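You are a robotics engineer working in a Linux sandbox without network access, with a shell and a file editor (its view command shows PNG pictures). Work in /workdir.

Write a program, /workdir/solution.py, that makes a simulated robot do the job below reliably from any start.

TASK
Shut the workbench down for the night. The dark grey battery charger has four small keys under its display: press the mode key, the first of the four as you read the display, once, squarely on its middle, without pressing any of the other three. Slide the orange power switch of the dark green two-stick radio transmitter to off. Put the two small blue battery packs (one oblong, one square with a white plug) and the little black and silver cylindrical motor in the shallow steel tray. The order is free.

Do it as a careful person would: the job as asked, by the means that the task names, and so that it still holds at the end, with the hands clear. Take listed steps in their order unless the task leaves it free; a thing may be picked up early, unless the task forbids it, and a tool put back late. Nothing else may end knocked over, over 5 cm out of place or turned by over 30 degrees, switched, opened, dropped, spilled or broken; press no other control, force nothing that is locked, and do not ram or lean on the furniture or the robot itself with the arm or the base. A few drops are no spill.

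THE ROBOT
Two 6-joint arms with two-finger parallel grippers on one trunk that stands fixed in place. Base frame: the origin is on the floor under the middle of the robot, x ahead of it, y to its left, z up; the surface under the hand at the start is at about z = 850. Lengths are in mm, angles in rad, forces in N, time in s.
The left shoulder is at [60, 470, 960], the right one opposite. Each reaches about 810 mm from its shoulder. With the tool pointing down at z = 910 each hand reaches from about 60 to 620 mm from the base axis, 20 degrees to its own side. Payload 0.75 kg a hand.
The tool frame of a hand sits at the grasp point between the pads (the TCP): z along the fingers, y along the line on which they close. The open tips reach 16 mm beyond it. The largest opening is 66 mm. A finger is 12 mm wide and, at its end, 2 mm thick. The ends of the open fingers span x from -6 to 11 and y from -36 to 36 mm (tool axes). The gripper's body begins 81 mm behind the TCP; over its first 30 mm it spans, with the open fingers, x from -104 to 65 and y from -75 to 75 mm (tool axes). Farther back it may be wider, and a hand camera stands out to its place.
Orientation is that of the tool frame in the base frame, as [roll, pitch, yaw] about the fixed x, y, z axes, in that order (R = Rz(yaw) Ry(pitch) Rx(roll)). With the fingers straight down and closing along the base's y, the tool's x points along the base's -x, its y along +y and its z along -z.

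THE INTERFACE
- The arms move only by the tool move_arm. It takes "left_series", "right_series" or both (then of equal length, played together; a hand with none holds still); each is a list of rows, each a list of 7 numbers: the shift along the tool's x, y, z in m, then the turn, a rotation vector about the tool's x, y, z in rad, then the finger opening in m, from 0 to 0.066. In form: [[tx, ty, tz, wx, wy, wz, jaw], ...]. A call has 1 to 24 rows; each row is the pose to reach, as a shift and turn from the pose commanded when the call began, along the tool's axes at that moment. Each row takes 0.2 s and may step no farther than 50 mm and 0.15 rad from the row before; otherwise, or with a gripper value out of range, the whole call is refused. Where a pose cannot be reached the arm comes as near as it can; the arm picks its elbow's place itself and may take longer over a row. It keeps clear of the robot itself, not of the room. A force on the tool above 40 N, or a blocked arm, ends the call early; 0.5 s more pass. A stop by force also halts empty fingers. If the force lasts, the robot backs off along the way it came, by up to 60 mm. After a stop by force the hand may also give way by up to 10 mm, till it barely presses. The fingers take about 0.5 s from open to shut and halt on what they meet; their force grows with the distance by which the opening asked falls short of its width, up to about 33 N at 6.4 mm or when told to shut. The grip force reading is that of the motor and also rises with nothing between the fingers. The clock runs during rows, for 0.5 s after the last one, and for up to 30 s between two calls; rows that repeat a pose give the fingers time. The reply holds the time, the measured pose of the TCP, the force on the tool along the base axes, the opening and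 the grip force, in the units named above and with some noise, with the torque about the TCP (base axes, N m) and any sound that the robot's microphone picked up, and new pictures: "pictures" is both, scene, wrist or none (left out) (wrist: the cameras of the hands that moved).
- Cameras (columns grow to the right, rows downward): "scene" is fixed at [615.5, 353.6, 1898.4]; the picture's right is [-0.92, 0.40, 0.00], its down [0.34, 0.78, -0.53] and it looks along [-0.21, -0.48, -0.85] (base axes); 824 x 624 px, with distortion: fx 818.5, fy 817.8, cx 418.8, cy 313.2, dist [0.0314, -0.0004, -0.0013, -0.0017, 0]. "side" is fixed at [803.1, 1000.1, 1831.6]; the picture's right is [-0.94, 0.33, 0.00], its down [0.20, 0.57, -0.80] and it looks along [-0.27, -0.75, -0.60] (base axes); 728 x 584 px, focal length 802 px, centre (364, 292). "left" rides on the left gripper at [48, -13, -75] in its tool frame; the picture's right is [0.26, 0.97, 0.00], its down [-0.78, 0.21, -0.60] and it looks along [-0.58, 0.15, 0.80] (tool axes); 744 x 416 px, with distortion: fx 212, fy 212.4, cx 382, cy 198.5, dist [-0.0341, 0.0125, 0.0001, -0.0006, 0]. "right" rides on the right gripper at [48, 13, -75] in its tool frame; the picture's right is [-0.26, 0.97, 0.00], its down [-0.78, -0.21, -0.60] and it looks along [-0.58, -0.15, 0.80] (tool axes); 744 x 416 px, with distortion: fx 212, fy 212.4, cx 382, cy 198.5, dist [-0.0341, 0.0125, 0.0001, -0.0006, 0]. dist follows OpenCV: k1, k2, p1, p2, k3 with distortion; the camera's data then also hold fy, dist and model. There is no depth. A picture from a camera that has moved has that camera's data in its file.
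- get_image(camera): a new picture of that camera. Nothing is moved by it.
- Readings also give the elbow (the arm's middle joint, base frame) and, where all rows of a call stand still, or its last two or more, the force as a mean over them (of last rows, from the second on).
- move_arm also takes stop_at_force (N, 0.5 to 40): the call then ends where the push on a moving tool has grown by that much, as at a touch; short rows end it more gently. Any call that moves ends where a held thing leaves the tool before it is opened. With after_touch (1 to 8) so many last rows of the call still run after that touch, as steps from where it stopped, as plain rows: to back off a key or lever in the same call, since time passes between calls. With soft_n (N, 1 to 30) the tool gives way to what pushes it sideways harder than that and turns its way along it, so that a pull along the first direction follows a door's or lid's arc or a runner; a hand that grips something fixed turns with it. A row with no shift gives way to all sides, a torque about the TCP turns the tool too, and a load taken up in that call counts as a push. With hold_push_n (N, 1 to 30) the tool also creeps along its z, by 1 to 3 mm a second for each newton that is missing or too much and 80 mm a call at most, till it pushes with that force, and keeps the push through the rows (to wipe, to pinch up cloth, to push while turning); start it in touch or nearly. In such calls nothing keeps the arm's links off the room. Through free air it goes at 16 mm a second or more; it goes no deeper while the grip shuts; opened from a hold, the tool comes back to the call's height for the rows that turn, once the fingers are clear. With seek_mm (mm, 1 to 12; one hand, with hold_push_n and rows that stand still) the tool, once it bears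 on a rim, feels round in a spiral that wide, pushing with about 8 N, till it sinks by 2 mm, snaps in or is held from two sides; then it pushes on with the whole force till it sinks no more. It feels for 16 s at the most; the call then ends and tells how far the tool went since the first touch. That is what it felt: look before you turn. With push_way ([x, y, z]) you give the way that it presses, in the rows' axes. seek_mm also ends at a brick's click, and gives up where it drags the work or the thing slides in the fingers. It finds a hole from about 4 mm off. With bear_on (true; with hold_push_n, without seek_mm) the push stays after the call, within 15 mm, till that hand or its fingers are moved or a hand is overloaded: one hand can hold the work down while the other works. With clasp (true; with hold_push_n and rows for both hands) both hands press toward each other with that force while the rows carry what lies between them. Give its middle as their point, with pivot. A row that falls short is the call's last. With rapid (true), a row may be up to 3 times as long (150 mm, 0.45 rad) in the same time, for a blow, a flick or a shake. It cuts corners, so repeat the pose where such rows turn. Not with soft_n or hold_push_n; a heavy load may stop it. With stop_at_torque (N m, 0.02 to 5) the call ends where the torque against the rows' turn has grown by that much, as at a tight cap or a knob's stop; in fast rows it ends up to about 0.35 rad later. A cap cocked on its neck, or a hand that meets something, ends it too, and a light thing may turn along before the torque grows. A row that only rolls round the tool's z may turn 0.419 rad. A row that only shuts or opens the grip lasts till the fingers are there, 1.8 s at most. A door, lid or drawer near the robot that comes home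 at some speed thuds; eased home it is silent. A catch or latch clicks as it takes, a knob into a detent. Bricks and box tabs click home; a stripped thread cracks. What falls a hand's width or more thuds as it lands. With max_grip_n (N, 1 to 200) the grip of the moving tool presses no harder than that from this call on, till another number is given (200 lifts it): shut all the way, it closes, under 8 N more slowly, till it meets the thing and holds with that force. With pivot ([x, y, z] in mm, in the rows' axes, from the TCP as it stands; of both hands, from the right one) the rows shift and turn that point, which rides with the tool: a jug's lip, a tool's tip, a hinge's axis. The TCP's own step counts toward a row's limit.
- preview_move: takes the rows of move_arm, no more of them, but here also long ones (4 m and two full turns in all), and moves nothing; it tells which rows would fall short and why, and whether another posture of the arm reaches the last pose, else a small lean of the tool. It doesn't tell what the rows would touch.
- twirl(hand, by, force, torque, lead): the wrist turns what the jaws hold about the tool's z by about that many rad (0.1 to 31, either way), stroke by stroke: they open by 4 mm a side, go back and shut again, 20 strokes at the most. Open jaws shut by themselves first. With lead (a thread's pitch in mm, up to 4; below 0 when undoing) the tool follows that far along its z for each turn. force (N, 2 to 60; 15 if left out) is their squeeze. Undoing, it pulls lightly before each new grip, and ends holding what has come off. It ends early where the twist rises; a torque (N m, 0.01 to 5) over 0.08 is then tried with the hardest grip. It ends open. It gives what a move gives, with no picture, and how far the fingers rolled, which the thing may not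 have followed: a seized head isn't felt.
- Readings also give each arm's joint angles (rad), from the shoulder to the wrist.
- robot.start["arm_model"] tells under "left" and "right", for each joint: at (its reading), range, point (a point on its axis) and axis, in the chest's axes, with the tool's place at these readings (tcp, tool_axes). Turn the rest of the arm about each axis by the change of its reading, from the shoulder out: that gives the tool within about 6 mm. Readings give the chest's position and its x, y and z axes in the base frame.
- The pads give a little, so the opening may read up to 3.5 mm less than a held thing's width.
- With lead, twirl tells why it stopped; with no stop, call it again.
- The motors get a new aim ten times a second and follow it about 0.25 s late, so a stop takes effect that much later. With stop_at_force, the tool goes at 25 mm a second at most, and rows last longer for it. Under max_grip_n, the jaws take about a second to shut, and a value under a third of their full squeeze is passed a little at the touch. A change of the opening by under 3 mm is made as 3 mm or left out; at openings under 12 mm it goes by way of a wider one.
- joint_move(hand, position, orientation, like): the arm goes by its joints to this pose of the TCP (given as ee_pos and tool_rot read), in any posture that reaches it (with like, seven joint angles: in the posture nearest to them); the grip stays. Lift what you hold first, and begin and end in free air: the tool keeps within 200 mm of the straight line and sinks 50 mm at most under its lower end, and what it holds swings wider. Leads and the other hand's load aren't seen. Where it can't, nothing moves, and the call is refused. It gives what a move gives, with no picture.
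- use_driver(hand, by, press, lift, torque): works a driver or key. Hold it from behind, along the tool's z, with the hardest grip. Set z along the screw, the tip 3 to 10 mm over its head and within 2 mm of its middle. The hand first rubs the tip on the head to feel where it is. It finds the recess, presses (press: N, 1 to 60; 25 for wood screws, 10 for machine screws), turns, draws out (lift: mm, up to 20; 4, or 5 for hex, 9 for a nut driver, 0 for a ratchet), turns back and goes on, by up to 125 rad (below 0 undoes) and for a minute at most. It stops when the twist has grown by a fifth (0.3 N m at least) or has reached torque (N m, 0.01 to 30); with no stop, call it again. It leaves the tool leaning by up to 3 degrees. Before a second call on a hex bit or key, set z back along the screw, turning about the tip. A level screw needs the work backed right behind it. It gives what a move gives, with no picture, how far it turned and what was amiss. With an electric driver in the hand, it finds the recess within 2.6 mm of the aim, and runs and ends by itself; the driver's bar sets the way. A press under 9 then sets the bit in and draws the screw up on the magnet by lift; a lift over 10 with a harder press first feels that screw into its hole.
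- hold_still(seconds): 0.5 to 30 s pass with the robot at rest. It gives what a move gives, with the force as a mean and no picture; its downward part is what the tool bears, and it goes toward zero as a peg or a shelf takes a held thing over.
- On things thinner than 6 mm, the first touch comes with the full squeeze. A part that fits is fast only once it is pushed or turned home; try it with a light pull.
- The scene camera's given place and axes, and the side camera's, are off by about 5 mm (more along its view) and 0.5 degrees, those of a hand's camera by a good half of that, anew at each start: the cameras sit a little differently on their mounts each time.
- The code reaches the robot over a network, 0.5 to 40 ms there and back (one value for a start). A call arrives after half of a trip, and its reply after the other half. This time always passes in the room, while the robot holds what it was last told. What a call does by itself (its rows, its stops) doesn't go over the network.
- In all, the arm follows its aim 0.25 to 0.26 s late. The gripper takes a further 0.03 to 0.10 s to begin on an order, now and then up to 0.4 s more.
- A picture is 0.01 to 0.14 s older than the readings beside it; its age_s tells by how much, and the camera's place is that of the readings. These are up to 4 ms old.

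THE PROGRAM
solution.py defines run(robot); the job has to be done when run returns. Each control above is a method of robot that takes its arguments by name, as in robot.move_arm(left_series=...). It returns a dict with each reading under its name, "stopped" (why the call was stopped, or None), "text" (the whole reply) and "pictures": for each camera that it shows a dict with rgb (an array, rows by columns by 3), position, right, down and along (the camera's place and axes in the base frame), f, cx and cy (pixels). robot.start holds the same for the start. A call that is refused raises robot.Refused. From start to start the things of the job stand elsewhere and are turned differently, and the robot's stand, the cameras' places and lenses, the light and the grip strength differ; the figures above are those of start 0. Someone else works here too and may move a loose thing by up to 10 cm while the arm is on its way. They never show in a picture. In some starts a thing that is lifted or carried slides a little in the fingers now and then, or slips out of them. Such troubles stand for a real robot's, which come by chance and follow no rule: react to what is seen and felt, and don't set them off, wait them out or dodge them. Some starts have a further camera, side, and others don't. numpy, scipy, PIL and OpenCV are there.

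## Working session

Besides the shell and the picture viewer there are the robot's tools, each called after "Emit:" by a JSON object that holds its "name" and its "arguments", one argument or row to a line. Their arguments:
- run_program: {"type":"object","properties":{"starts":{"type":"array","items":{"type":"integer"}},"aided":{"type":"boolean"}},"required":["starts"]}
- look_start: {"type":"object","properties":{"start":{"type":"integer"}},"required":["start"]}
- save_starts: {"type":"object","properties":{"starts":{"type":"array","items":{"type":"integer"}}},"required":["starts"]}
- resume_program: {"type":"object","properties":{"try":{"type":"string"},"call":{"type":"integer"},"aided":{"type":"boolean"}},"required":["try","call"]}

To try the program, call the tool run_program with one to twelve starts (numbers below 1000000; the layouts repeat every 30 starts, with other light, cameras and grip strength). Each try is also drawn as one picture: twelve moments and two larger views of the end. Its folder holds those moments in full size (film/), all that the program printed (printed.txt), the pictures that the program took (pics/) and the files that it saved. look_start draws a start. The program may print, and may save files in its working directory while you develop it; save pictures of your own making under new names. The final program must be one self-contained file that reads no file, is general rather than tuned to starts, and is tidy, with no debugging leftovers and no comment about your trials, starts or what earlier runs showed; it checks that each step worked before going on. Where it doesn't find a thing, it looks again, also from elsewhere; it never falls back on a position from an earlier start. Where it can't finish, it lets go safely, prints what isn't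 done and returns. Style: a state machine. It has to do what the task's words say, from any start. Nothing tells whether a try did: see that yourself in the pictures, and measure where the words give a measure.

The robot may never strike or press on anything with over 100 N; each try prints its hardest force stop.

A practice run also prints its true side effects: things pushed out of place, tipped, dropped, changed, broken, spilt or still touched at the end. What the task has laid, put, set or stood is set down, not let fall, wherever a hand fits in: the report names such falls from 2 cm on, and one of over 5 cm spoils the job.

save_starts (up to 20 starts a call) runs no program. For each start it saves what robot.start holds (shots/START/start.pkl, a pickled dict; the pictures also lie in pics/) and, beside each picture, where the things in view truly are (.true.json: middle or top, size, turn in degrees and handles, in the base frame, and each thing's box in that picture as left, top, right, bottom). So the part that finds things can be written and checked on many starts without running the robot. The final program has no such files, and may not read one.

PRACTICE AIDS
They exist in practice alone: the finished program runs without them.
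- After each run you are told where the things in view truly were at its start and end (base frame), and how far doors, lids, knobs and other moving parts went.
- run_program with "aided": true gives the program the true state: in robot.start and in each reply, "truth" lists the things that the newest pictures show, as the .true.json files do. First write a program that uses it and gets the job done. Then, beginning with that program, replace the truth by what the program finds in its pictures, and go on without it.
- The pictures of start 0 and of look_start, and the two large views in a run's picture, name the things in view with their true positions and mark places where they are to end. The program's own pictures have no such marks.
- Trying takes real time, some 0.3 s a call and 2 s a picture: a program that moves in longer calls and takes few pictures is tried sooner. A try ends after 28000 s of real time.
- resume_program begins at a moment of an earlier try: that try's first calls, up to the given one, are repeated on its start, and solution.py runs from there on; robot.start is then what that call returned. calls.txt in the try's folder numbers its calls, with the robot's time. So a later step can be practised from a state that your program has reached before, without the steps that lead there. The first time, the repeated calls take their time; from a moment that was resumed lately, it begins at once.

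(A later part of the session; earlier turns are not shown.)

View /workdir/dev/out/z.png

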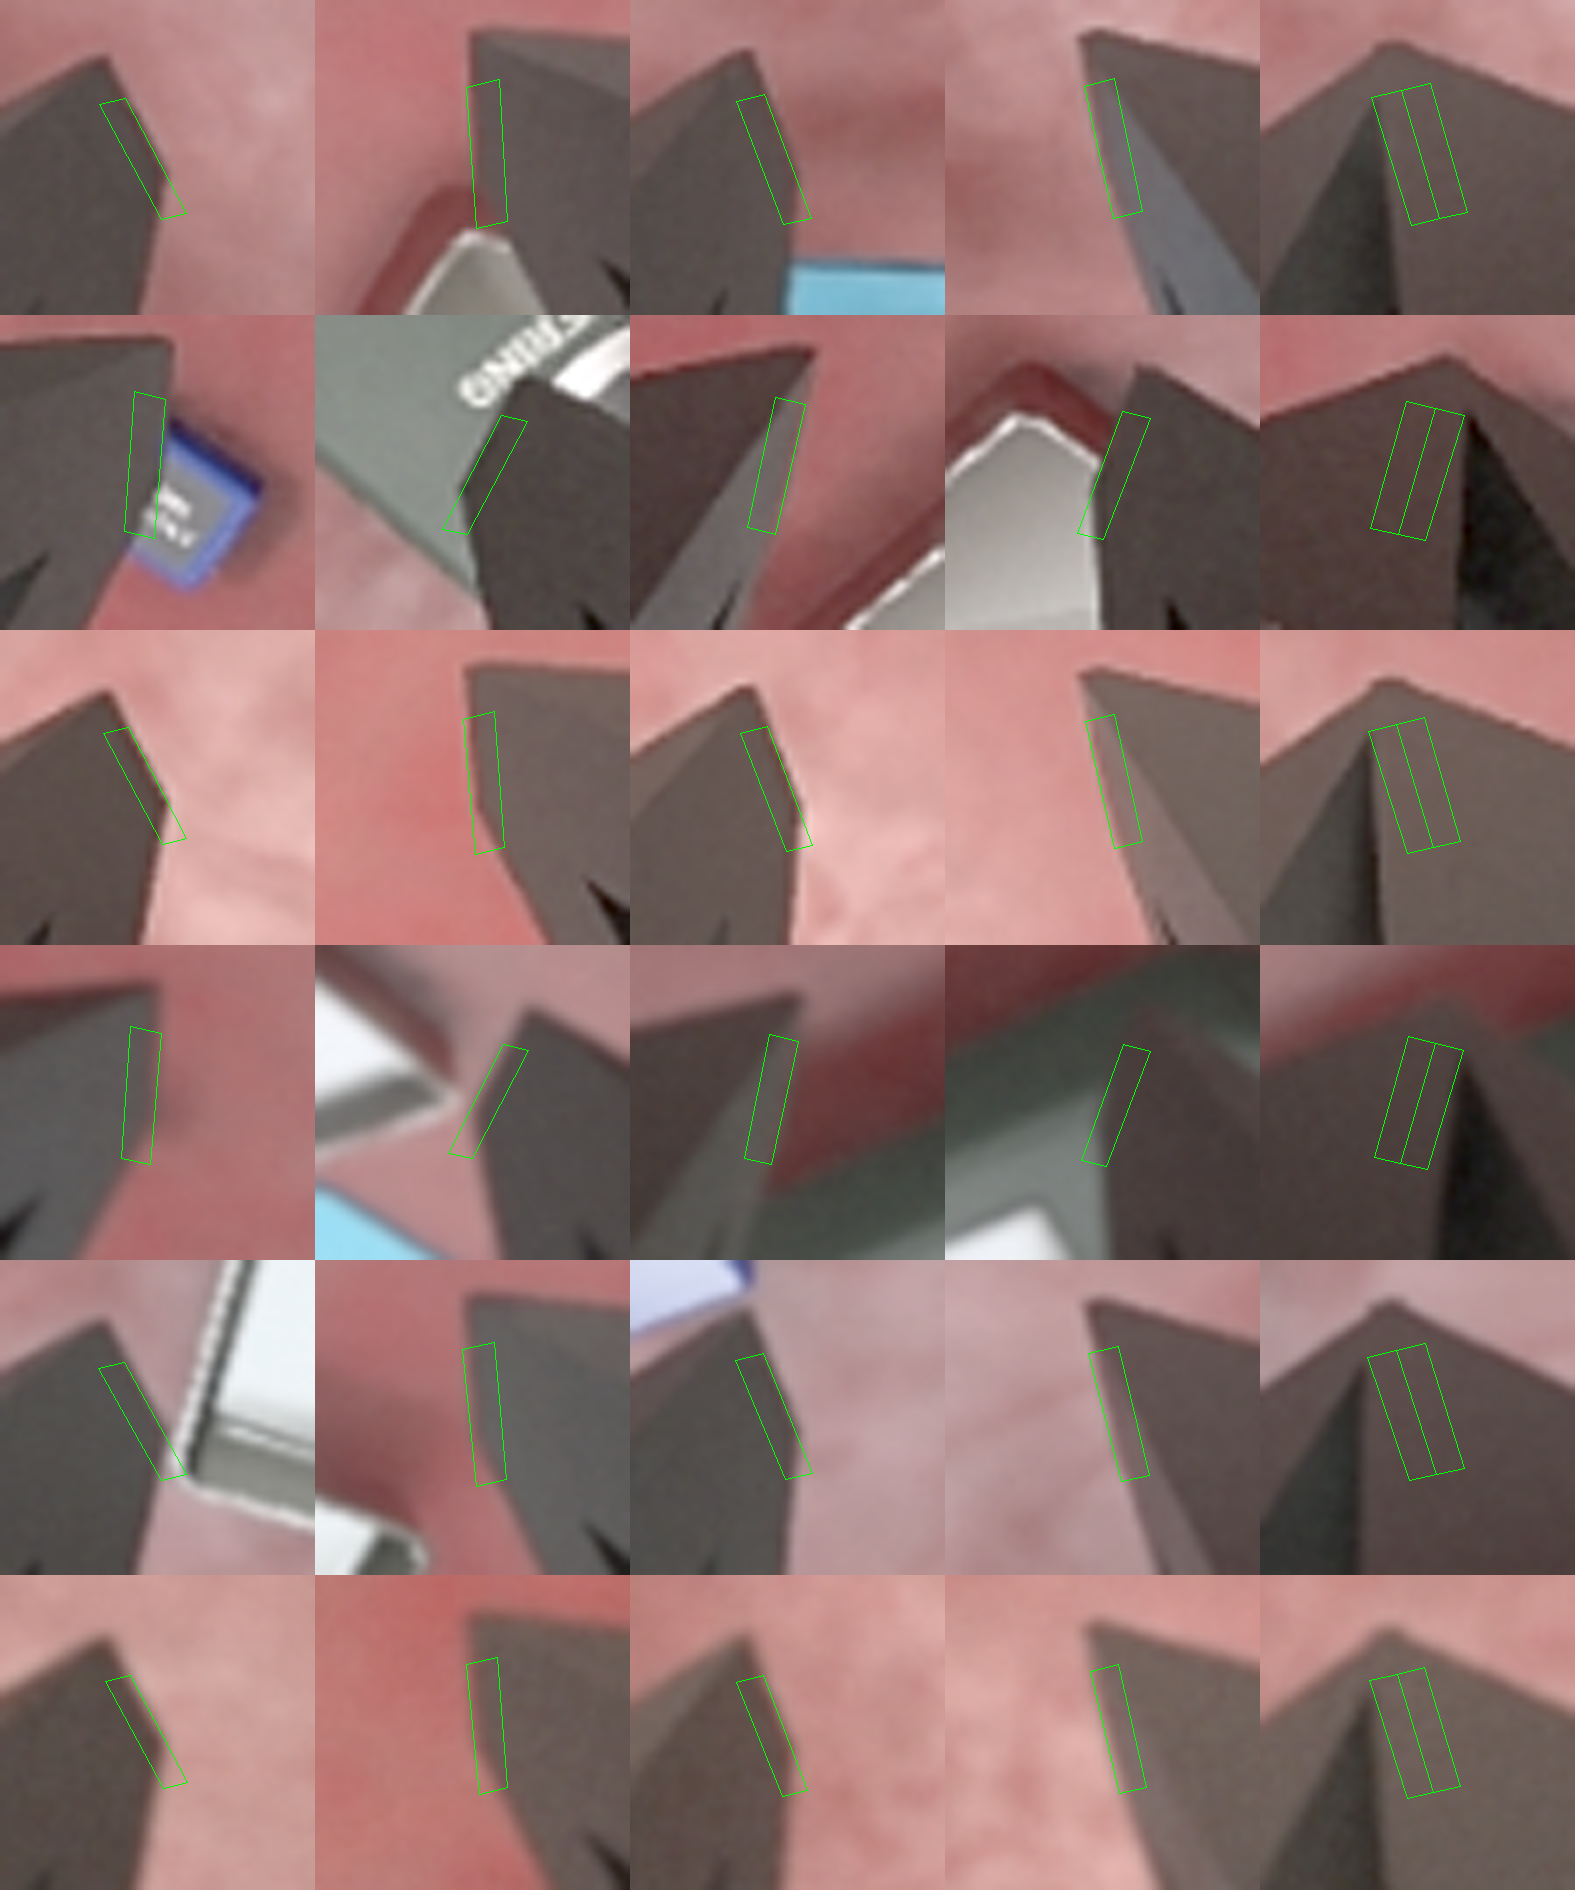

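```bash
cd /workdir; ls; ls dev runs; cat dev/lib.py; cat dev/base2.py; cat dev/ex3.py
```

```text
dev
pics
runs
shots
solution.py
start0
dev:
base.py
base2.py
camerr.py
ex1.py
ex2.py
ex3.py
lib.py
model.py
mont.py
out
reg.py
sheet.py
summ.py
summ2.py
summ3.py
t1.py
t2.py
t3.py
t4.py
t5.py
t6.py

runs:
003_start0
004_start0
005_start13
005_start3
005_start4
005_start8
import numpy as np, cv2, pickle, json, glob
from scipy.spatial.transform import Rotation as Rot
from scipy.optimize import least_squares
class Cam:
    def __init__(s,p,dR=None,dt=None):
        s.rgb=p.get('rgb')
        s.c=np.array(p['position'],float)
        R=np.array([p['right'],p['down'],p['along']],float).T
        u,_,vt=np.linalg.svd(R); s.R=u@vt
        s.f=np.array([p['f'],p.get('fy',p['f'])]); s.pp=np.array([p['cx'],p['cy']],float)
        s.d=np.array(p.get('dist',np.zeros(5)),float)
        s.K=np.array([[s.f[0],0,s.pp[0]],[0,s.f[1],s.pp[1]],[0,0,1]])
    def moved(s,w,t=(0,0,0)):
        import copy
        o=copy.copy(s); o.R=Rot.from_rotvec(w).as_matrix()@s.R; o.c=s.c+np.array(t); return o
    def proj(s,X):
        X=np.asarray(X,float); q=(X-s.c)@s.R
        x=q[...,0]/q[...,2]; y=q[...,1]/q[...,2]; r2=x*x+y*y
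        k1,k2,p1,p2,k3=s.d; g=1+r2*(k1+r2*(k2+r2*k3))
        return np.stack([x*g+2*p1*x*y+p2*(r2+2*x*x),y*g+p1*(r2+2*y*y)+2*p2*x*y],-1)*s.f+s.pp
    def ray(s,uv):
        uv=np.asarray(uv,float); n=cv2.undistortPointsIter(uv.reshape(-1,1,2),s.K,s.d,None,None,(3,30,1e-8)).reshape(-1,2)
        d=np.c_[n,np.ones(len(n))]@s.R.T; d/=np.linalg.norm(d,axis=1,keepdims=True)
        return d.reshape(uv.shape[:-1]+(3,))
    def onz(s,uv,z):
        d=s.ray(uv); return s.c+d*((z-s.c[2])/d[...,2])[...,None]
def load(i): return pickle.load(open(f'/workdir/shots/{i}/start.pkl','rb'))
def truth(i,cam=None):
    T={}
    for f in glob.glob(f'/workdir/shots/{i}/pics/*{cam or ""}.true.json'):
        for t in json.load(open(f))['things']:
            if 'centre' in t: T[t['name']]=t
    return T
def ortho(cam,x0,x1,y0,y1,res,z=850,img=None):
    xs=np.arange(x1,x0,-res); ys=np.arange(y1,y0,-res)
    X,Y=np.meshgrid(xs,ys,indexing='ij'); P=np.stack([X,Y,np.full_like(X,z,dtype=float)],-1)
    uv=cam.proj(P); q=(P-cam.c)@cam.R
    bad=(q[...,2]<10)|(np.hypot(q[...,0],q[...,1])>2.3*q[...,2]); uv[bad]=-10
    return cv2.remap(cam.rgb if img is None else img,uv[...,0].astype('f4'),uv[...,1].astype('f4'),cv2.INTER_CUBIC)
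def show(im,name='z'): cv2.imwrite(f'/workdir/dev/out/{name}.png',im[:,:,::-1] if im.ndim==3 else im)
def grid(ims,cols):
    H=max(a.shape[0] for a in ims);W=max(a.shape[1] for a in ims)
    ims=[np.pad(a if a.ndim==3 else np.dstack([a]*3),((0,H-a.shape[0]),(0,W-a.shape[1]),(0,0))) for a in ims]
    while len(ims)%cols: ims.append(ims[0]*0)
    return np.vstack([np.hstack(ims[i:i+cols]) for i in range(0,len(ims),cols)])
def rotv(w): return Rot.from_rotvec(w).as_matrix()
J6=[0,1,3,4,5,6]
class Kin:
    def __init__(s,start,h):
        m=start['arm_model'][h]; s.q0=np.array(m['at'])[J6]; s.rng=np.array(m['range'])[J6]
        s.pt=np.array(m['point'])[J6]+[0,0,960]; ax=np.array(m['axis'])[J6]; s.ax=ax/np.linalg.norm(ax,axis=1,keepdims=True)
        s.T0=np.eye(4); u,_,vt=np.linalg.svd(np.array(m['tool_axes']).T); s.T0[:3,:3]=u@vt; s.T0[:3,3]=np.array(m['tcp'])+[0,0,960]
    def fk(s,q,full=False):
        T=np.eye(4); ax=[];pt=[];Ts=[]
        for a,p,d in zip(s.ax,s.pt,q-s.q0):
            ax.append(T[:3,:3]@a); pt.append(T[:3,:3]@p+T[:3,3])
            E=np.eye(4); E[:3,:3]=cv2.Rodrigues(a*d)[0]; E[:3,3]=p-E[:3,:3]@p; T=T@E; Ts.append(T)
        T=T@s.T0
        if full: return T,np.array(ax),np.array(pt)
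        return T
    def jac(s,q):
        T,ax,pt=s.fk(q,True); return T,np.c_[np.cross(ax,T[:3,3]-pt),ax].T
    def ik(s,T,q):
        q=np.array(q,float)
        for _ in range(40):
            C,J=s.jac(q); e=np.r_[T[:3,3]-C[:3,3],200*Rot.from_matrix(T[:3,:3]@C[:3,:3].T).as_rotvec()]; J[3:]*=200
            if np.linalg.norm(e)<1e-3: break
            d=np.linalg.solve(J.T@J+1*np.eye(6),J.T@e); q+=d*min(1,0.3/np.abs(d).max())
        return q,np.linalg.norm(e)
def pose(r,h):
    T=np.eye(4); T[:3,:3]=Rot.from_euler('xyz',r[h+'_tool_rot']).as_matrix(); T[:3,3]=r[h+'_ee_pos']; return T
def joints(r,h): return np.array(r[h+'_joint angles'])[J6]
def rowT(row):
    T=np.eye(4); T[:3,:3]=rotv(row[3:6]); T[:3,3]=np.array(row[:3])*1000; return T
import numpy as np, cv2, pickle, time
from scipy.spatial.transform import Rotation as Rot
np.set_printoptions(precision=1,suppress=True,linewidth=170)
D=np.radians
def rotv(w): return Rot.from_rotvec(w).as_matrix()
def frame(p,yaw=0,tilt=0,roll=0):
    T=np.eye(4); T[:3,:3]=rotv([0,0,D(yaw)])@rotv([0,-D(tilt),0])@np.diag([-1.,1,-1])@rotv([0,0,D(roll)]); T[:3,3]=p; return T
J6=[0,1,3,4,5,6]
class Kin:
    def __init__(s,start,h):
        m=start['arm_model'][h]; s.q0=np.array(m['at'])[J6]; s.rng=np.array(m['range'])[J6]
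        s.pt=np.array(m['point'])[J6]+[0,0,960]; ax=np.array(m['axis'])[J6]; s.ax=ax/np.linalg.norm(ax,axis=1,keepdims=True)
        s.T0=np.eye(4); u,_,vt=np.linalg.svd(np.array(m['tool_axes']).T); s.T0[:3,:3]=u@vt; s.T0[:3,3]=np.array(m['tcp'])+[0,0,960]
    def fk(s,q,full=False):
        T=np.eye(4); ax=[];pt=[];Ts=[]
        for a,p,d in zip(s.ax,s.pt,q-s.q0):
            ax.append(T[:3,:3]@a); pt.append(T[:3,:3]@p+T[:3,3])
            E=np.eye(4); E[:3,:3]=cv2.Rodrigues(a*d)[0]; E[:3,3]=p-E[:3,:3]@p; T=T@E; Ts.append(T)
        T=T@s.T0
        if full: return T,np.array(ax),np.array(pt)
        return T
    def jac(s,q):
        T,ax,pt=s.fk(q,True); return T,np.c_[np.cross(ax,T[:3,3]-pt),ax].T
    def ik(s,T,q):
        q=np.array(q,float)
        for _ in range(40):
            C,J=s.jac(q); e=np.r_[T[:3,3]-C[:3,3],200*Rot.from_matrix(T[:3,:3]@C[:3,:3].T).as_rotvec()]; J[3:]*=200
            if np.linalg.norm(e)<1e-3: break
            d=np.linalg.solve(J.T@J+1*np.eye(6),J.T@e); q+=d*min(1,0.3/np.abs(d).max())
        return q,np.linalg.norm(e)
def pose(r,h):
    T=np.eye(4); T[:3,:3]=Rot.from_euler('xyz',r[h+'_tool_rot']).as_matrix(); T[:3,3]=r[h+'_ee_pos']; return T
def joints(r,h): return np.array(r[h+'_joint angles'])[J6]
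def rowT(row):
    T=np.eye(4); T[:3,:3]=rotv(row[3:6]); T[:3,3]=np.array(row[:3])*1000; return T
class Arm:
    def __init__(s,robot,h,log):
        s.robot=robot; s.h=h; s.log=log; s.K=Kin(robot.start,h); s.r=robot.start; s.C=pose(s.r,h); s.qc=joints(s.r,h); s.jaw=66
    def call(s,name,**kw):
        r=getattr(s.robot,name)(**kw)
        if s.h+'_ee_pos' in r: s.r=r
        if r['stopped'] and 'commanded pose is now' in r['stopped']: s.C=pose(r,s.h); s.qc=s.q()
        s.log.append((name,kw,r,s.qc.copy()))
        if r['stopped']: print('STOP',r['stopped'])
        return r
    def q(s): return s.K.ik(pose(s.r,s.h),joints(s.r,s.h))[0]
    def play(s,qs,**kw):
        for i in range(0,len(qs),24):
            rows=[]; Ci=np.linalg.inv(s.C)
            for q in qs[i:i+24]:
                T=s.K.fk(q); X=Ci@T; rows.append([*map(float,X[:3,3]/1000),*map(float,Rot.from_matrix(X[:3,:3]).as_rotvec()),s.jaw/1000])
            s.C=T; s.qc=q.copy()
            r=s.call('move_arm',**{s.h+'_series':rows},**(kw if i+24>=len(qs) else {}))
        return r
    def line(s,q1,q0=None):
        q0=s.qc if q0 is None else q0
        n=1
        while True:
            qs=[q0+(q1-q0)*k/n for k in range(n+1)]; Ts=[s.K.fk(q) for q in qs]
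            if all(np.linalg.norm(a[:3,3]-b[:3,3])<40 and Rot.from_matrix(a[:3,:3].T@b[:3,:3]).magnitude()<0.14 for a,b in zip(Ts,Ts[1:])): return qs[1:]
            n+=1
    def solve(s,T):
        b=np.arctan2(T[1,3]-s.K.pt[0,1],T[0,3]-60); best=None
        for q6 in (-2,0,2):
            q,e=s.K.ik(T,[b*s.K.ax[0,2],0.3,1.3,0,1.4,q6])
            q[5]=(q[5]+np.pi)%(2*np.pi)-np.pi
            if e<0.5 and (q>s.K.rng[:,0]).all() and (q<s.K.rng[:,1]).all() and q[2]>0.5 and abs(q[3])<1.6: return q
    def go(s,T,**kw):
        q=s.solve(T)
        if q is None: print('unreachable',T[:3,3]); return
        return s.play(s.line(q)+[q],**kw)
    def rep(s,tag,qt=None):
        qt=s.qc if qt is None else qt
        print('%-10s t %.1f'%(tag,s.r['t']),'dq',(s.q()-qt)*1000,'dp',pose(s.r,s.h)[:3,3]-s.K.fk(qt)[:3,3],'F',s.r[s.h+'_contact_force'])
def run(robot):
    log=[('start',{},robot.start,None)]; R=Arm(robot,'right',log); L=Arm(robot,'left',log)
    sw=np.array([t for t in robot.start['truth'] if t['name']=='radio power switch'][0]['centre'])
    rng=np.random.default_rng(int(sw.sum()))
    try:
        L.go(frame([300,470,1150]))
        def tour(A,pts):
            for p,y,t in pts:
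                for ro in (0,):
                    T=frame(p,np.degrees(np.arctan2(p[1]-A.K.pt[0,1],p[0]-60)),t,y)
                    A.go(T,pictures='wrist')
        def z(x,y,lo): return max(lo,1005) if abs(y-sw[1])<190 else lo
        pts=[]
        for k,ro in enumerate([0,0,0,30,30,60,90,90,120,150,120,60,30,0,0,-30,-60,-90,-90,-120,-150,-120,-60,0]):
            x=rng.uniform(290,410); y=rng.uniform(-380,-50); t=rng.choice([0,0,15,25])
            pts.append(([x,y,z(x,y,rng.choice([945,970,1020,1080]))],ro,t))
        pts=[([340,-250,1080],0,0),([340,-250,1000],0,0)]+pts
        tour(R,pts)
        for j in (44,22,0,66):
            R.jaw=j; R.play([R.qc]*4,pictures='wrist')
        R.go(frame([300,-470,1150]))
        pts=[]
        for k,ro in enumerate([0,0,30,60,90,120,150,90,30,0,-30,-60,-90,-120,-150,-90,0]):
            x=rng.uniform(290,400); y=rng.uniform(20,250); t=rng.choice([0,0,15,25])
            pts.append(([x,y,rng.choice([1005,1020,1080])],ro,t))
        L.go(frame([300,200,1120]))
        tour(L,pts)
        for j in (44,22,0,66):
            L.jaw=j; L.play([L.qc]*4,pictures='wrist')
        L.go(frame([300,470,1150]),pictures='scene')
    finally:
        pickle.dump(log,open('log.pkl','wb'))
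```

```bash
cd /workdir; cat dev/reg.py; cat dev/t4.py; cat dev/model.py; cat dev/t5.py
```

```text
from lib import *
import warnings; warnings.simplefilter('ignore')
import sys, time, scipy.sparse as sp
RES=1.5; X0,X1,Y0,Y1=200,620,-650,450
xs=np.arange(X0,X1,RES); ys=np.arange(Y0,Y1,RES)
G=np.stack([*np.meshgrid(xs,ys),np.full((len(ys),len(xs)),850.)],-1)   # row=y, col=x
def texture(cam,mode='g'):
    f=cam.rgb.astype('f4'); b=cv2.GaussianBlur(f,(0,0),1.2); R,Gc,B=b[...,0],b[...,1],b[...,2]
    red=((R>1.3*Gc)&(R>1.25*B)&(R>45)&(Gc>0.25*R)&(B>0.75*Gc)).astype('u1')
    red=cv2.erode(red,np.ones((7,7),'u1'),borderValue=0)
    sig={'g':np.log(f.sum(2)/3+8),'r':np.log(f[...,0]+8),'d':np.log(np.maximum(f[...,0]**2.2-f[...,1]**2.2,50))/2.2}[mode]
    uv=cam.proj(G).astype('f4'); q=(G-cam.c)@cam.R
    bad=(q[...,2]<10)|(np.hypot(q[...,0],q[...,1])>2.0*q[...,2])|(np.linalg.norm(q,axis=-1)>2.6*(cam.c[2]-850)); uv[bad]=-10
    m=cv2.remap(red,uv,None,cv2.INTER_NEAREST).astype('f4'); o=cv2.remap(cv2.GaussianBlur(sig,(0,0),0.8),uv,None,cv2.INTER_LINEAR)*m
    nb=lambda s:cv2.GaussianBlur(o,(0,0),s)/np.maximum(cv2.GaussianBlur(m,(0,0),s),1e-3)
    t=(nb(1.0)-nb(4))*m
    t/=np.sqrt(cv2.GaussianBlur(t*t,(0,0),6)/np.maximum(cv2.GaussianBlur(m,(0,0),6),1e-3))+1e-3
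    return t,m
def match(A,B,S,H=14,step=16,thr=0.5):
    (a,ma),(b,mb)=A,B; out=[]
    ok=(cv2.blur(ma,(2*H+1,)*2)>0.8)&(cv2.blur(mb,(2*H+1,)*2)>0.6)
    bp=np.pad(b,S)
    for r in range(H,a.shape[0]-H,step):
        for c in range(H,a.shape[1]-H,step):
            if not ok[r,c]: continue
            sc=cv2.matchTemplate(bp[r-H:r+H+1+2*S,c-H:c+H+1+2*S],a[r-H:r+H+1,c-H:c+H+1],cv2.TM_CCORR)/(2*H+1)**2
            _,v,_,(i,j)=cv2.minMaxLoc(sc)
            if v<thr*0.7 or min(i,j)==0 or max(i,j)==2*S: continue
            di=0.5*(sc[j,i-1]-sc[j,i+1])/(sc[j,i-1]-2*v+sc[j,i+1]); dj=0.5*(sc[j-1,i]-sc[j+1,i])/(sc[j-1,i]-2*v+sc[j+1,i])
            out.append([c,r,c+i+di-S,r+j+dj-S,v])
    out=np.array(out).reshape(-1,5)
    if len(out)<8: return out[:0],len(out)
    _,inl=cv2.findHomography(out[:,:2],out[:,2:4],cv2.RANSAC,1.0)
    if inl is None or inl.sum()<8: return out[:0],len(out)
    return out[inl.ravel()>0],len(out)
def world(m): return np.c_[X0+m[:,0]*RES,Y0+m[:,1]*RES,np.full(len(m),850.)]
def run(path,mode='r'):
    log=pickle.load(open(path+'/log.pkl','rb')); V=[]
    for n,kw,r,qc in log[1:]:
        for h in ('right','left'):
            if h in r.get('pictures',{}) and kw.get('pictures')=='wrist': V.append(dict(h=h,r=r,cam=Cam(r['pictures'][h]),qc=qc))
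    x=np.zeros((len(V),6))
    # anchors from the true boxes
    for v in V:
        A=[]; hsv=cv2.cvtColor(v['cam'].rgb,cv2.COLOR_RGB2HSV).astype(int); f=v['cam'].rgb.astype(int)
        TT={t['name']:t for t in log[0][2]['truth'] if 'centre' in t}
        for nm,m in (('small battery pack',(hsv[...,0]>105)&(hsv[...,0]<135)&(hsv[...,1]>70)),('flat battery pack',(hsv[...,0]>105)&(hsv[...,0]<135)&(hsv[...,1]>70)),('radio power switch',(hsv[...,0]>2)&(hsv[...,0]<14)&(hsv[...,1]>130)&(hsv[...,2]>130))):
            X=np.array(TT[nm]['centre']); q=(X-v['cam'].c)@v['cam'].R
            if q[2]<50: continue
            u=v['cam'].proj(X); n,lab,st,ce=cv2.connectedComponentsWithStats(cv2.morphologyEx(m.astype('u1'),cv2.MORPH_CLOSE,np.ones((3,3))))
            c=[(st[k,4],k) for k in range(1,n) if np.linalg.norm(ce[k]-u)<35 and st[k,4]>15]
            if c:
                pts=np.argwhere(lab==max(c)[1])[:,::-1]; hull=cv2.convexHull(pts.astype('i4')); mo=cv2.moments(hull)
                if mo['m00']>0: A.append((X,np.array([mo['m10'],mo['m01']])/mo['m00']))
        v['A']=A
    M=[]
    for it,S in enumerate((26,10,4)):
        cams=[v['cam'].moved(p[:3],p[3:]) for v,p in zip(V,x)]; Tx=[texture(c,mode) for c in cams]; M=[]
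        for i in range(len(V)):
            ov=sorted([(-(Tx[i][1]*Tx[j][1]).sum(),j) for j in range(i)])[:7]
            for _,j in ov:
                m,n=match(Tx[i],Tx[j],S)
                if len(m): M.append((i,j,(world(m[:,:2])-cams[i].c)@cams[i].R,(world(m[:,2:4])-cams[j].c)@cams[j].R))
        for k in range(6):
            cams=[v['cam'].moved(p[:3],p[3:]) for v,p in zip(V,x)]
            N=np.zeros((x.size,x.size)); g=np.zeros(x.size); ee=[]
            def hit(c,q):
                d=q@c.R.T; d=d*((850-c.c[2])/d[:,2])[:,None]; P=np.eye(3)[None,:2]-(d[:,:2]/d[:,2:])[:,:,None]*np.array([0,0,1.])
                return (c.c+d)[:,:2],np.concatenate([np.cross(d[:,None,:],P),P],2)
            for i,j,a,b in M:
                pa,Ja=hit(cams[i],a); pb,Jb=hit(cams[j],b); e=pa-pb; n=np.linalg.norm(e,axis=1); ee.append(n)
                w=1/1.0**2/(1+(n/(1.0 if k>1 else 8))**2); J=np.concatenate([Ja,-Jb],2); hh=cams[i].c[2]+cams[j].c[2]-1700; J[:,:,5]-=e/hh; J[:,:,11]-=e/hh; ix=np.r_[6*i:6*i+6,6*j:6*j+6]
                N[np.ix_(ix,ix)]+=np.einsum('n,nka,nkb->ab',w,J,J); g[ix]+=np.einsum('n,nka,nk->a',w,J,e)
            ea=[]
            for i,v in enumerate(V):
                ix=np.r_[6*i:6*i+6]; W=np.diag([1/0.06**2]*3+[1/12**2]*3); N[np.ix_(ix,ix)]+=W; g[ix]+=W@x[i]
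                for X,u in v['A']:
                    e=cams[i].proj(X)-u; J=np.array([(cams[i].moved(d[:3],d[3:]).proj(X)-u-e)/1e-5 for d in np.eye(6)*1e-5]).T
                    w=1/1.5**2/(1+(np.linalg.norm(e)/(2 if k>1 else 15))**2); N[np.ix_(ix,ix)]+=w*J.T@J; g[ix]+=w*J.T@e; ea.append(np.linalg.norm(e))
            d=-np.linalg.solve(N,g).reshape(-1,6)
            x[:,:3]=(Rot.from_rotvec(d[:,:3])*Rot.from_rotvec(x[:,:3])).as_rotvec(); x[:,3:]+=d[:,3:]
        print(path,mode,'pairs',len(M),'matches',sum(len(m[2]) for m in M),'med err',np.median(np.concatenate(ee)),'anchor',np.median(ea),flush=True)
    sd=np.sqrt(np.diag(np.linalg.inv(N))).reshape(-1,6)
    cnt=np.zeros(len(V),int)
    for i,j,a,b in M: cnt[i]+=len(a); cnt[j]+=len(a)
    out=[dict(h=v['h'],r={k:w for k,w in v['r'].items() if k!='pictures'},R0=v['cam'].R,c0=v['cam'].c,x=p,sd=s,n=c,qc=v['qc']) for v,p,s,c in zip(V,x,sd,cnt)]
    pickle.dump((log[0][2]['arm_model'],out),open(path+'/reg.pkl','wb'))
    return out
if __name__=='__main__':
    np.set_printoptions(precision=1,suppress=True,linewidth=170)
    for mode in sys.argv[2]:
        t=time.time(); out=run(sys.argv[1],mode); print(time.time()-t)
from lib import *
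import sys
np.set_printoptions(precision=2,suppress=True,linewidth=190)
def grav(K,q):
    T,ax,pt=K.fk(q,True); tau=np.zeros(6)
    ms=[(2,0.8,pt[1]*0.3+pt[2]*0.7),(3,0.32,pt[2]*0.4+pt[3]*0.6),(4,0.41,pt[3]*0.5+pt[4]*0.5),(5,0.12,pt[4]*0.5+pt[5]*0.5),(6,0.6,pt[5]+T[:3,2]*5-T[:3,0]*10)]
    for n,m,c in ms:
        for j in range(n): tau[j]+=ax[j]@np.cross((c-pt[j])/1000,[0,0,-9.81*m])
    return tau
if __name__=='__main__':
  for st in (8,3,4,13):
    am,out=pickle.load(open(f'../runs/005_start{st}/reg.pkl','rb'))
    for h in ('right','left'):
        O=[o for o in out if o['h']==h and o['n']>300]; K=Kin({'arm_model':am},h)
        Q=[K.ik(pose(o['r'],h),joints(o['r'],h))[0] for o in O]; TAU=[grav(K,q) for q in Q]
        def res(p,mode):
            E=[]
            for o,q,tau in zip(O,Q,TAU):
                T=pose(o['r'],h); Rm=T[:3,:3].T@o['R0']; cm=T[:3,:3].T@(o['c0']-T[:3,3])
                d=p[:6].copy()
                if mode>0: d[[1,2,4]]+=p[16:19]*tau[[1,2,4]]; d[3]+=p[18]*tau[3]
                if mode>1: d+=p[19:25]*np.tanh((q-o['qc']-np.array([0,.012,.005,0,0,0]))/0.004)
                F=K.fk(q+np.radians(d)); R=F[:3,:3]@rotv(np.radians(p[6:9]))@Rm; c=F[:3,3]+F[:3,:3]@(cm+p[9:12])
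                Rg=rotv([0,0,np.radians(p[12])]); Rt=Rg@rotv(o['x'][:3])@o['R0']; ct=Rg@(o['c0']+o['x'][3:]-[350,-100,850])*(1+p[15]/100)+[350+p[13],-100+p[14],850]
                E.append(np.r_[np.degrees(Rot.from_matrix(Rt@R.T).as_rotvec())*5,ct-c])
            return np.array(E)
        for mode in (0,1,2):
            sd=np.r_[[4]*6,[0.25]*3,[2.5]*3,0.3,2,2,1,[0.3]*3,[0.5]*6]
            r=least_squares(lambda p:np.r_[res(p,mode).ravel()/0.5,p/sd],np.zeros(25)); p=r.x
            print(st,h[0],mode,'rms(rot*5,pos)',np.sqrt((res(p,mode)**2).mean(0)),end=' ')
            print('off',p[:6],'mnt',p[6:12],'g',p[12:16]) if mode==0 else print('flex',p[16:19],'bl',p[19:] if mode==2 else '')
from lib import *
def box(c,s,R=np.eye(3),d=5):
    g=[np.linspace(-a/2,a/2,max(2,int(a/d)+1)) for a in s]; P=np.stack(np.meshgrid(*g),-1).reshape(-1,3)
    P=P[(np.abs(np.abs(P)-np.array(s)/2)<1e-6).any(1)]; return P@R.T+c
def cyl(c,r,w,ax,d=4):
    ax=np.array(ax,float); ax/=np.linalg.norm(ax); u=np.cross(ax,[0.3,0.1,1]); u/=np.linalg.norm(u); v=np.cross(ax,u); P=[]
    for t in np.linspace(-w/2,w/2,int(w/d)+2):
        for rr in ([r] if abs(t)<w/2-1e-6 else np.linspace(1,r,int(r/d)+1)):
            for a in np.linspace(0,2*np.pi,int(6.3*rr/d)+2): P.append(c+ax*t+rr*(u*np.cos(a)+v*np.sin(a)))
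    return np.array(P)
Rc=rotv([0.26,0,0]); ax=[0,.966,.259]
CAR=[cyl(np.array(c,float),29,22,ax) for c in ([-178,-68,83],[-178,-170,55],[-30,-68,83],[-30,-170,55])]
CAR+=[box([-100,-119,84],[235,50,30],Rc),box([-222,-119,80],[14,84,20],Rc),box([22,-119,84],[10,84,20],Rc),box([-81,-121,106],[36,50,24],Rc),box([-84,-56,120],[20,62,3],Rc),box([-69,-46,126],[11,16,7],Rc),box([-103,-66,105],[9,12,9],Rc),cyl(np.array([-102,-108,20.]),9,100,[0,0,1]),box([-102,-108,-25],[70,70,10])]
CAR+=[box([-79,-80,66],[12,12,30])]
HAND=[box([0,0,-86],[38,150,26]),box([0,0,-97],[66,110,4]),box([-3,0,-117],[52,48,40]),box([-78,0,-120],[48,44,26],rotv([0,np.radians(25),0])),box([-42,0,-127],[30,22,20]),box([0,0,-176],[40,52,80]),box([0,0,-65],[38,54,18]),box([1,0,-47],[56,54,16]),box([0,0,-25],[36,34,4])]
def stalk(sg): return box([54,14*sg,-83],[16,16,16],np.array([[-0.26*sg,0.97,0],[-0.78,-0.21*sg,-0.6],[-0.58,-0.15*sg,0.8]]).T)
def overlay(cam,sets,crop=None,k=3):
    P=np.vstack(sets); uv=cam.proj(P); x0,y0=np.maximum(uv.min(0)-15,0).astype(int); x1,y1=(uv.max(0)+15).astype(int)
    im=cam.rgb[y0:y1,x0:x1]; k=600/max(im.shape[:2]); im=cv2.resize((255*(im/255.)**0.6).astype('u1'),None,fx=k,fy=k,interpolation=cv2.INTER_CUBIC)
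    for S in sets:
        u=(cam.proj(S)-[x0,y0]+0.5)*k; cv2.polylines(im,[cv2.convexHull(u.astype('i4'))],True,(0,255,0),1)
    return im
if __name__=='__main__':
    ims=[]
    for i,c in ((0,'scene'),(24,'scene'),(8,'scene'),(25,'scene'),(10,'scene'),(22,'side')):
        s=load(i); k=np.array(truth(i)['charger mode key']['centre']); ims.append(overlay(Cam(s['pictures'][c]),[S+k for S in CAR]))
    a=grid(ims,3); ims=[]
    for i in (10,2,25):
        s=load(i); T=pose(s,'left'); ims.append(overlay(Cam(s['pictures']['scene']),[S@T[:3,:3].T+T[:3,3] for S in HAND+[stalk(-1),box([0,0,16],[10,70,1])]]))
    b=grid(ims,3); W=max(a.shape[1],b.shape[1]); show(np.vstack([np.pad(x,((0,0),(0,W-x.shape[1]),(0,0))) for x in (a,b)]))
from model import *
from scipy.spatial import cKDTree
np.set_printoptions(precision=2,suppress=True,linewidth=190)
s=load(0); K=Kin(s,'right'); tree=cKDTree(np.vstack(CAR)); H=np.vstack(HAND+[stalk(1)])[::3]
n=np.array([.43,.06,-.9]); n/=np.linalg.norm(n); D=np.radians
for key in ([758,-212,885],[808,-312,885],[758,-262,885],[758,-312,885],[758,-362,885]):
    key=np.array(key,float); res=[]
    for psi in range(-40,25,4):
        for eps in range(20,66,2):
            R0=rotv([0,0,D(psi)])@rotv([0,-D(90-eps),0])@np.diag([-1.,1,-1]); w=key-R0[:,2]*215.7; d=np.linalg.norm(w-[60,-470,960])
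            if d>596: continue
            ang=np.degrees(np.arccos(R0[:,2]@n))
            if ang>46: continue
            T=np.eye(4); T[:3,:3]=R0; T[:3,3]=key-16*R0[:,2]; q,_=K.ik(T,[.4,.9,.7,0,.6,0]); _,ax,pt=K.fk(q,True)
            fa=np.linspace(pt[2],pt[4],30); cf=tree.query(fa-key)[0].min()-26
            for roll in range(-180,180,10):
                R=R0@rotv([0,0,D(roll)]); P=H@R.T+T[:3,3]; c=min(cf,tree.query(P-key)[0].min(),P[:,2].min()-853)
                q6=(q[5]+D(roll)+np.pi)%(2*np.pi)-np.pi
                res.append((ang,c,psi,eps,roll,d,cf,q[3],q[4],q6))
    res=np.array(res); print('key',key)
    for nm,sel in (('cam under',np.abs(res[:,4])<100),('cam top',(np.abs(res[:,4])>=100)&(np.abs(res[:,9])<2.95))):
      for cmin in (8,14,20):
        r=res[sel&(res[:,1]>cmin)]
        if len(r): print('  ',nm,cmin,'ang,c,psi,eps,roll,d,cf,q4,q5,q6',r[np.argmin(r[:,0]-0.01*r[:,1])])
```

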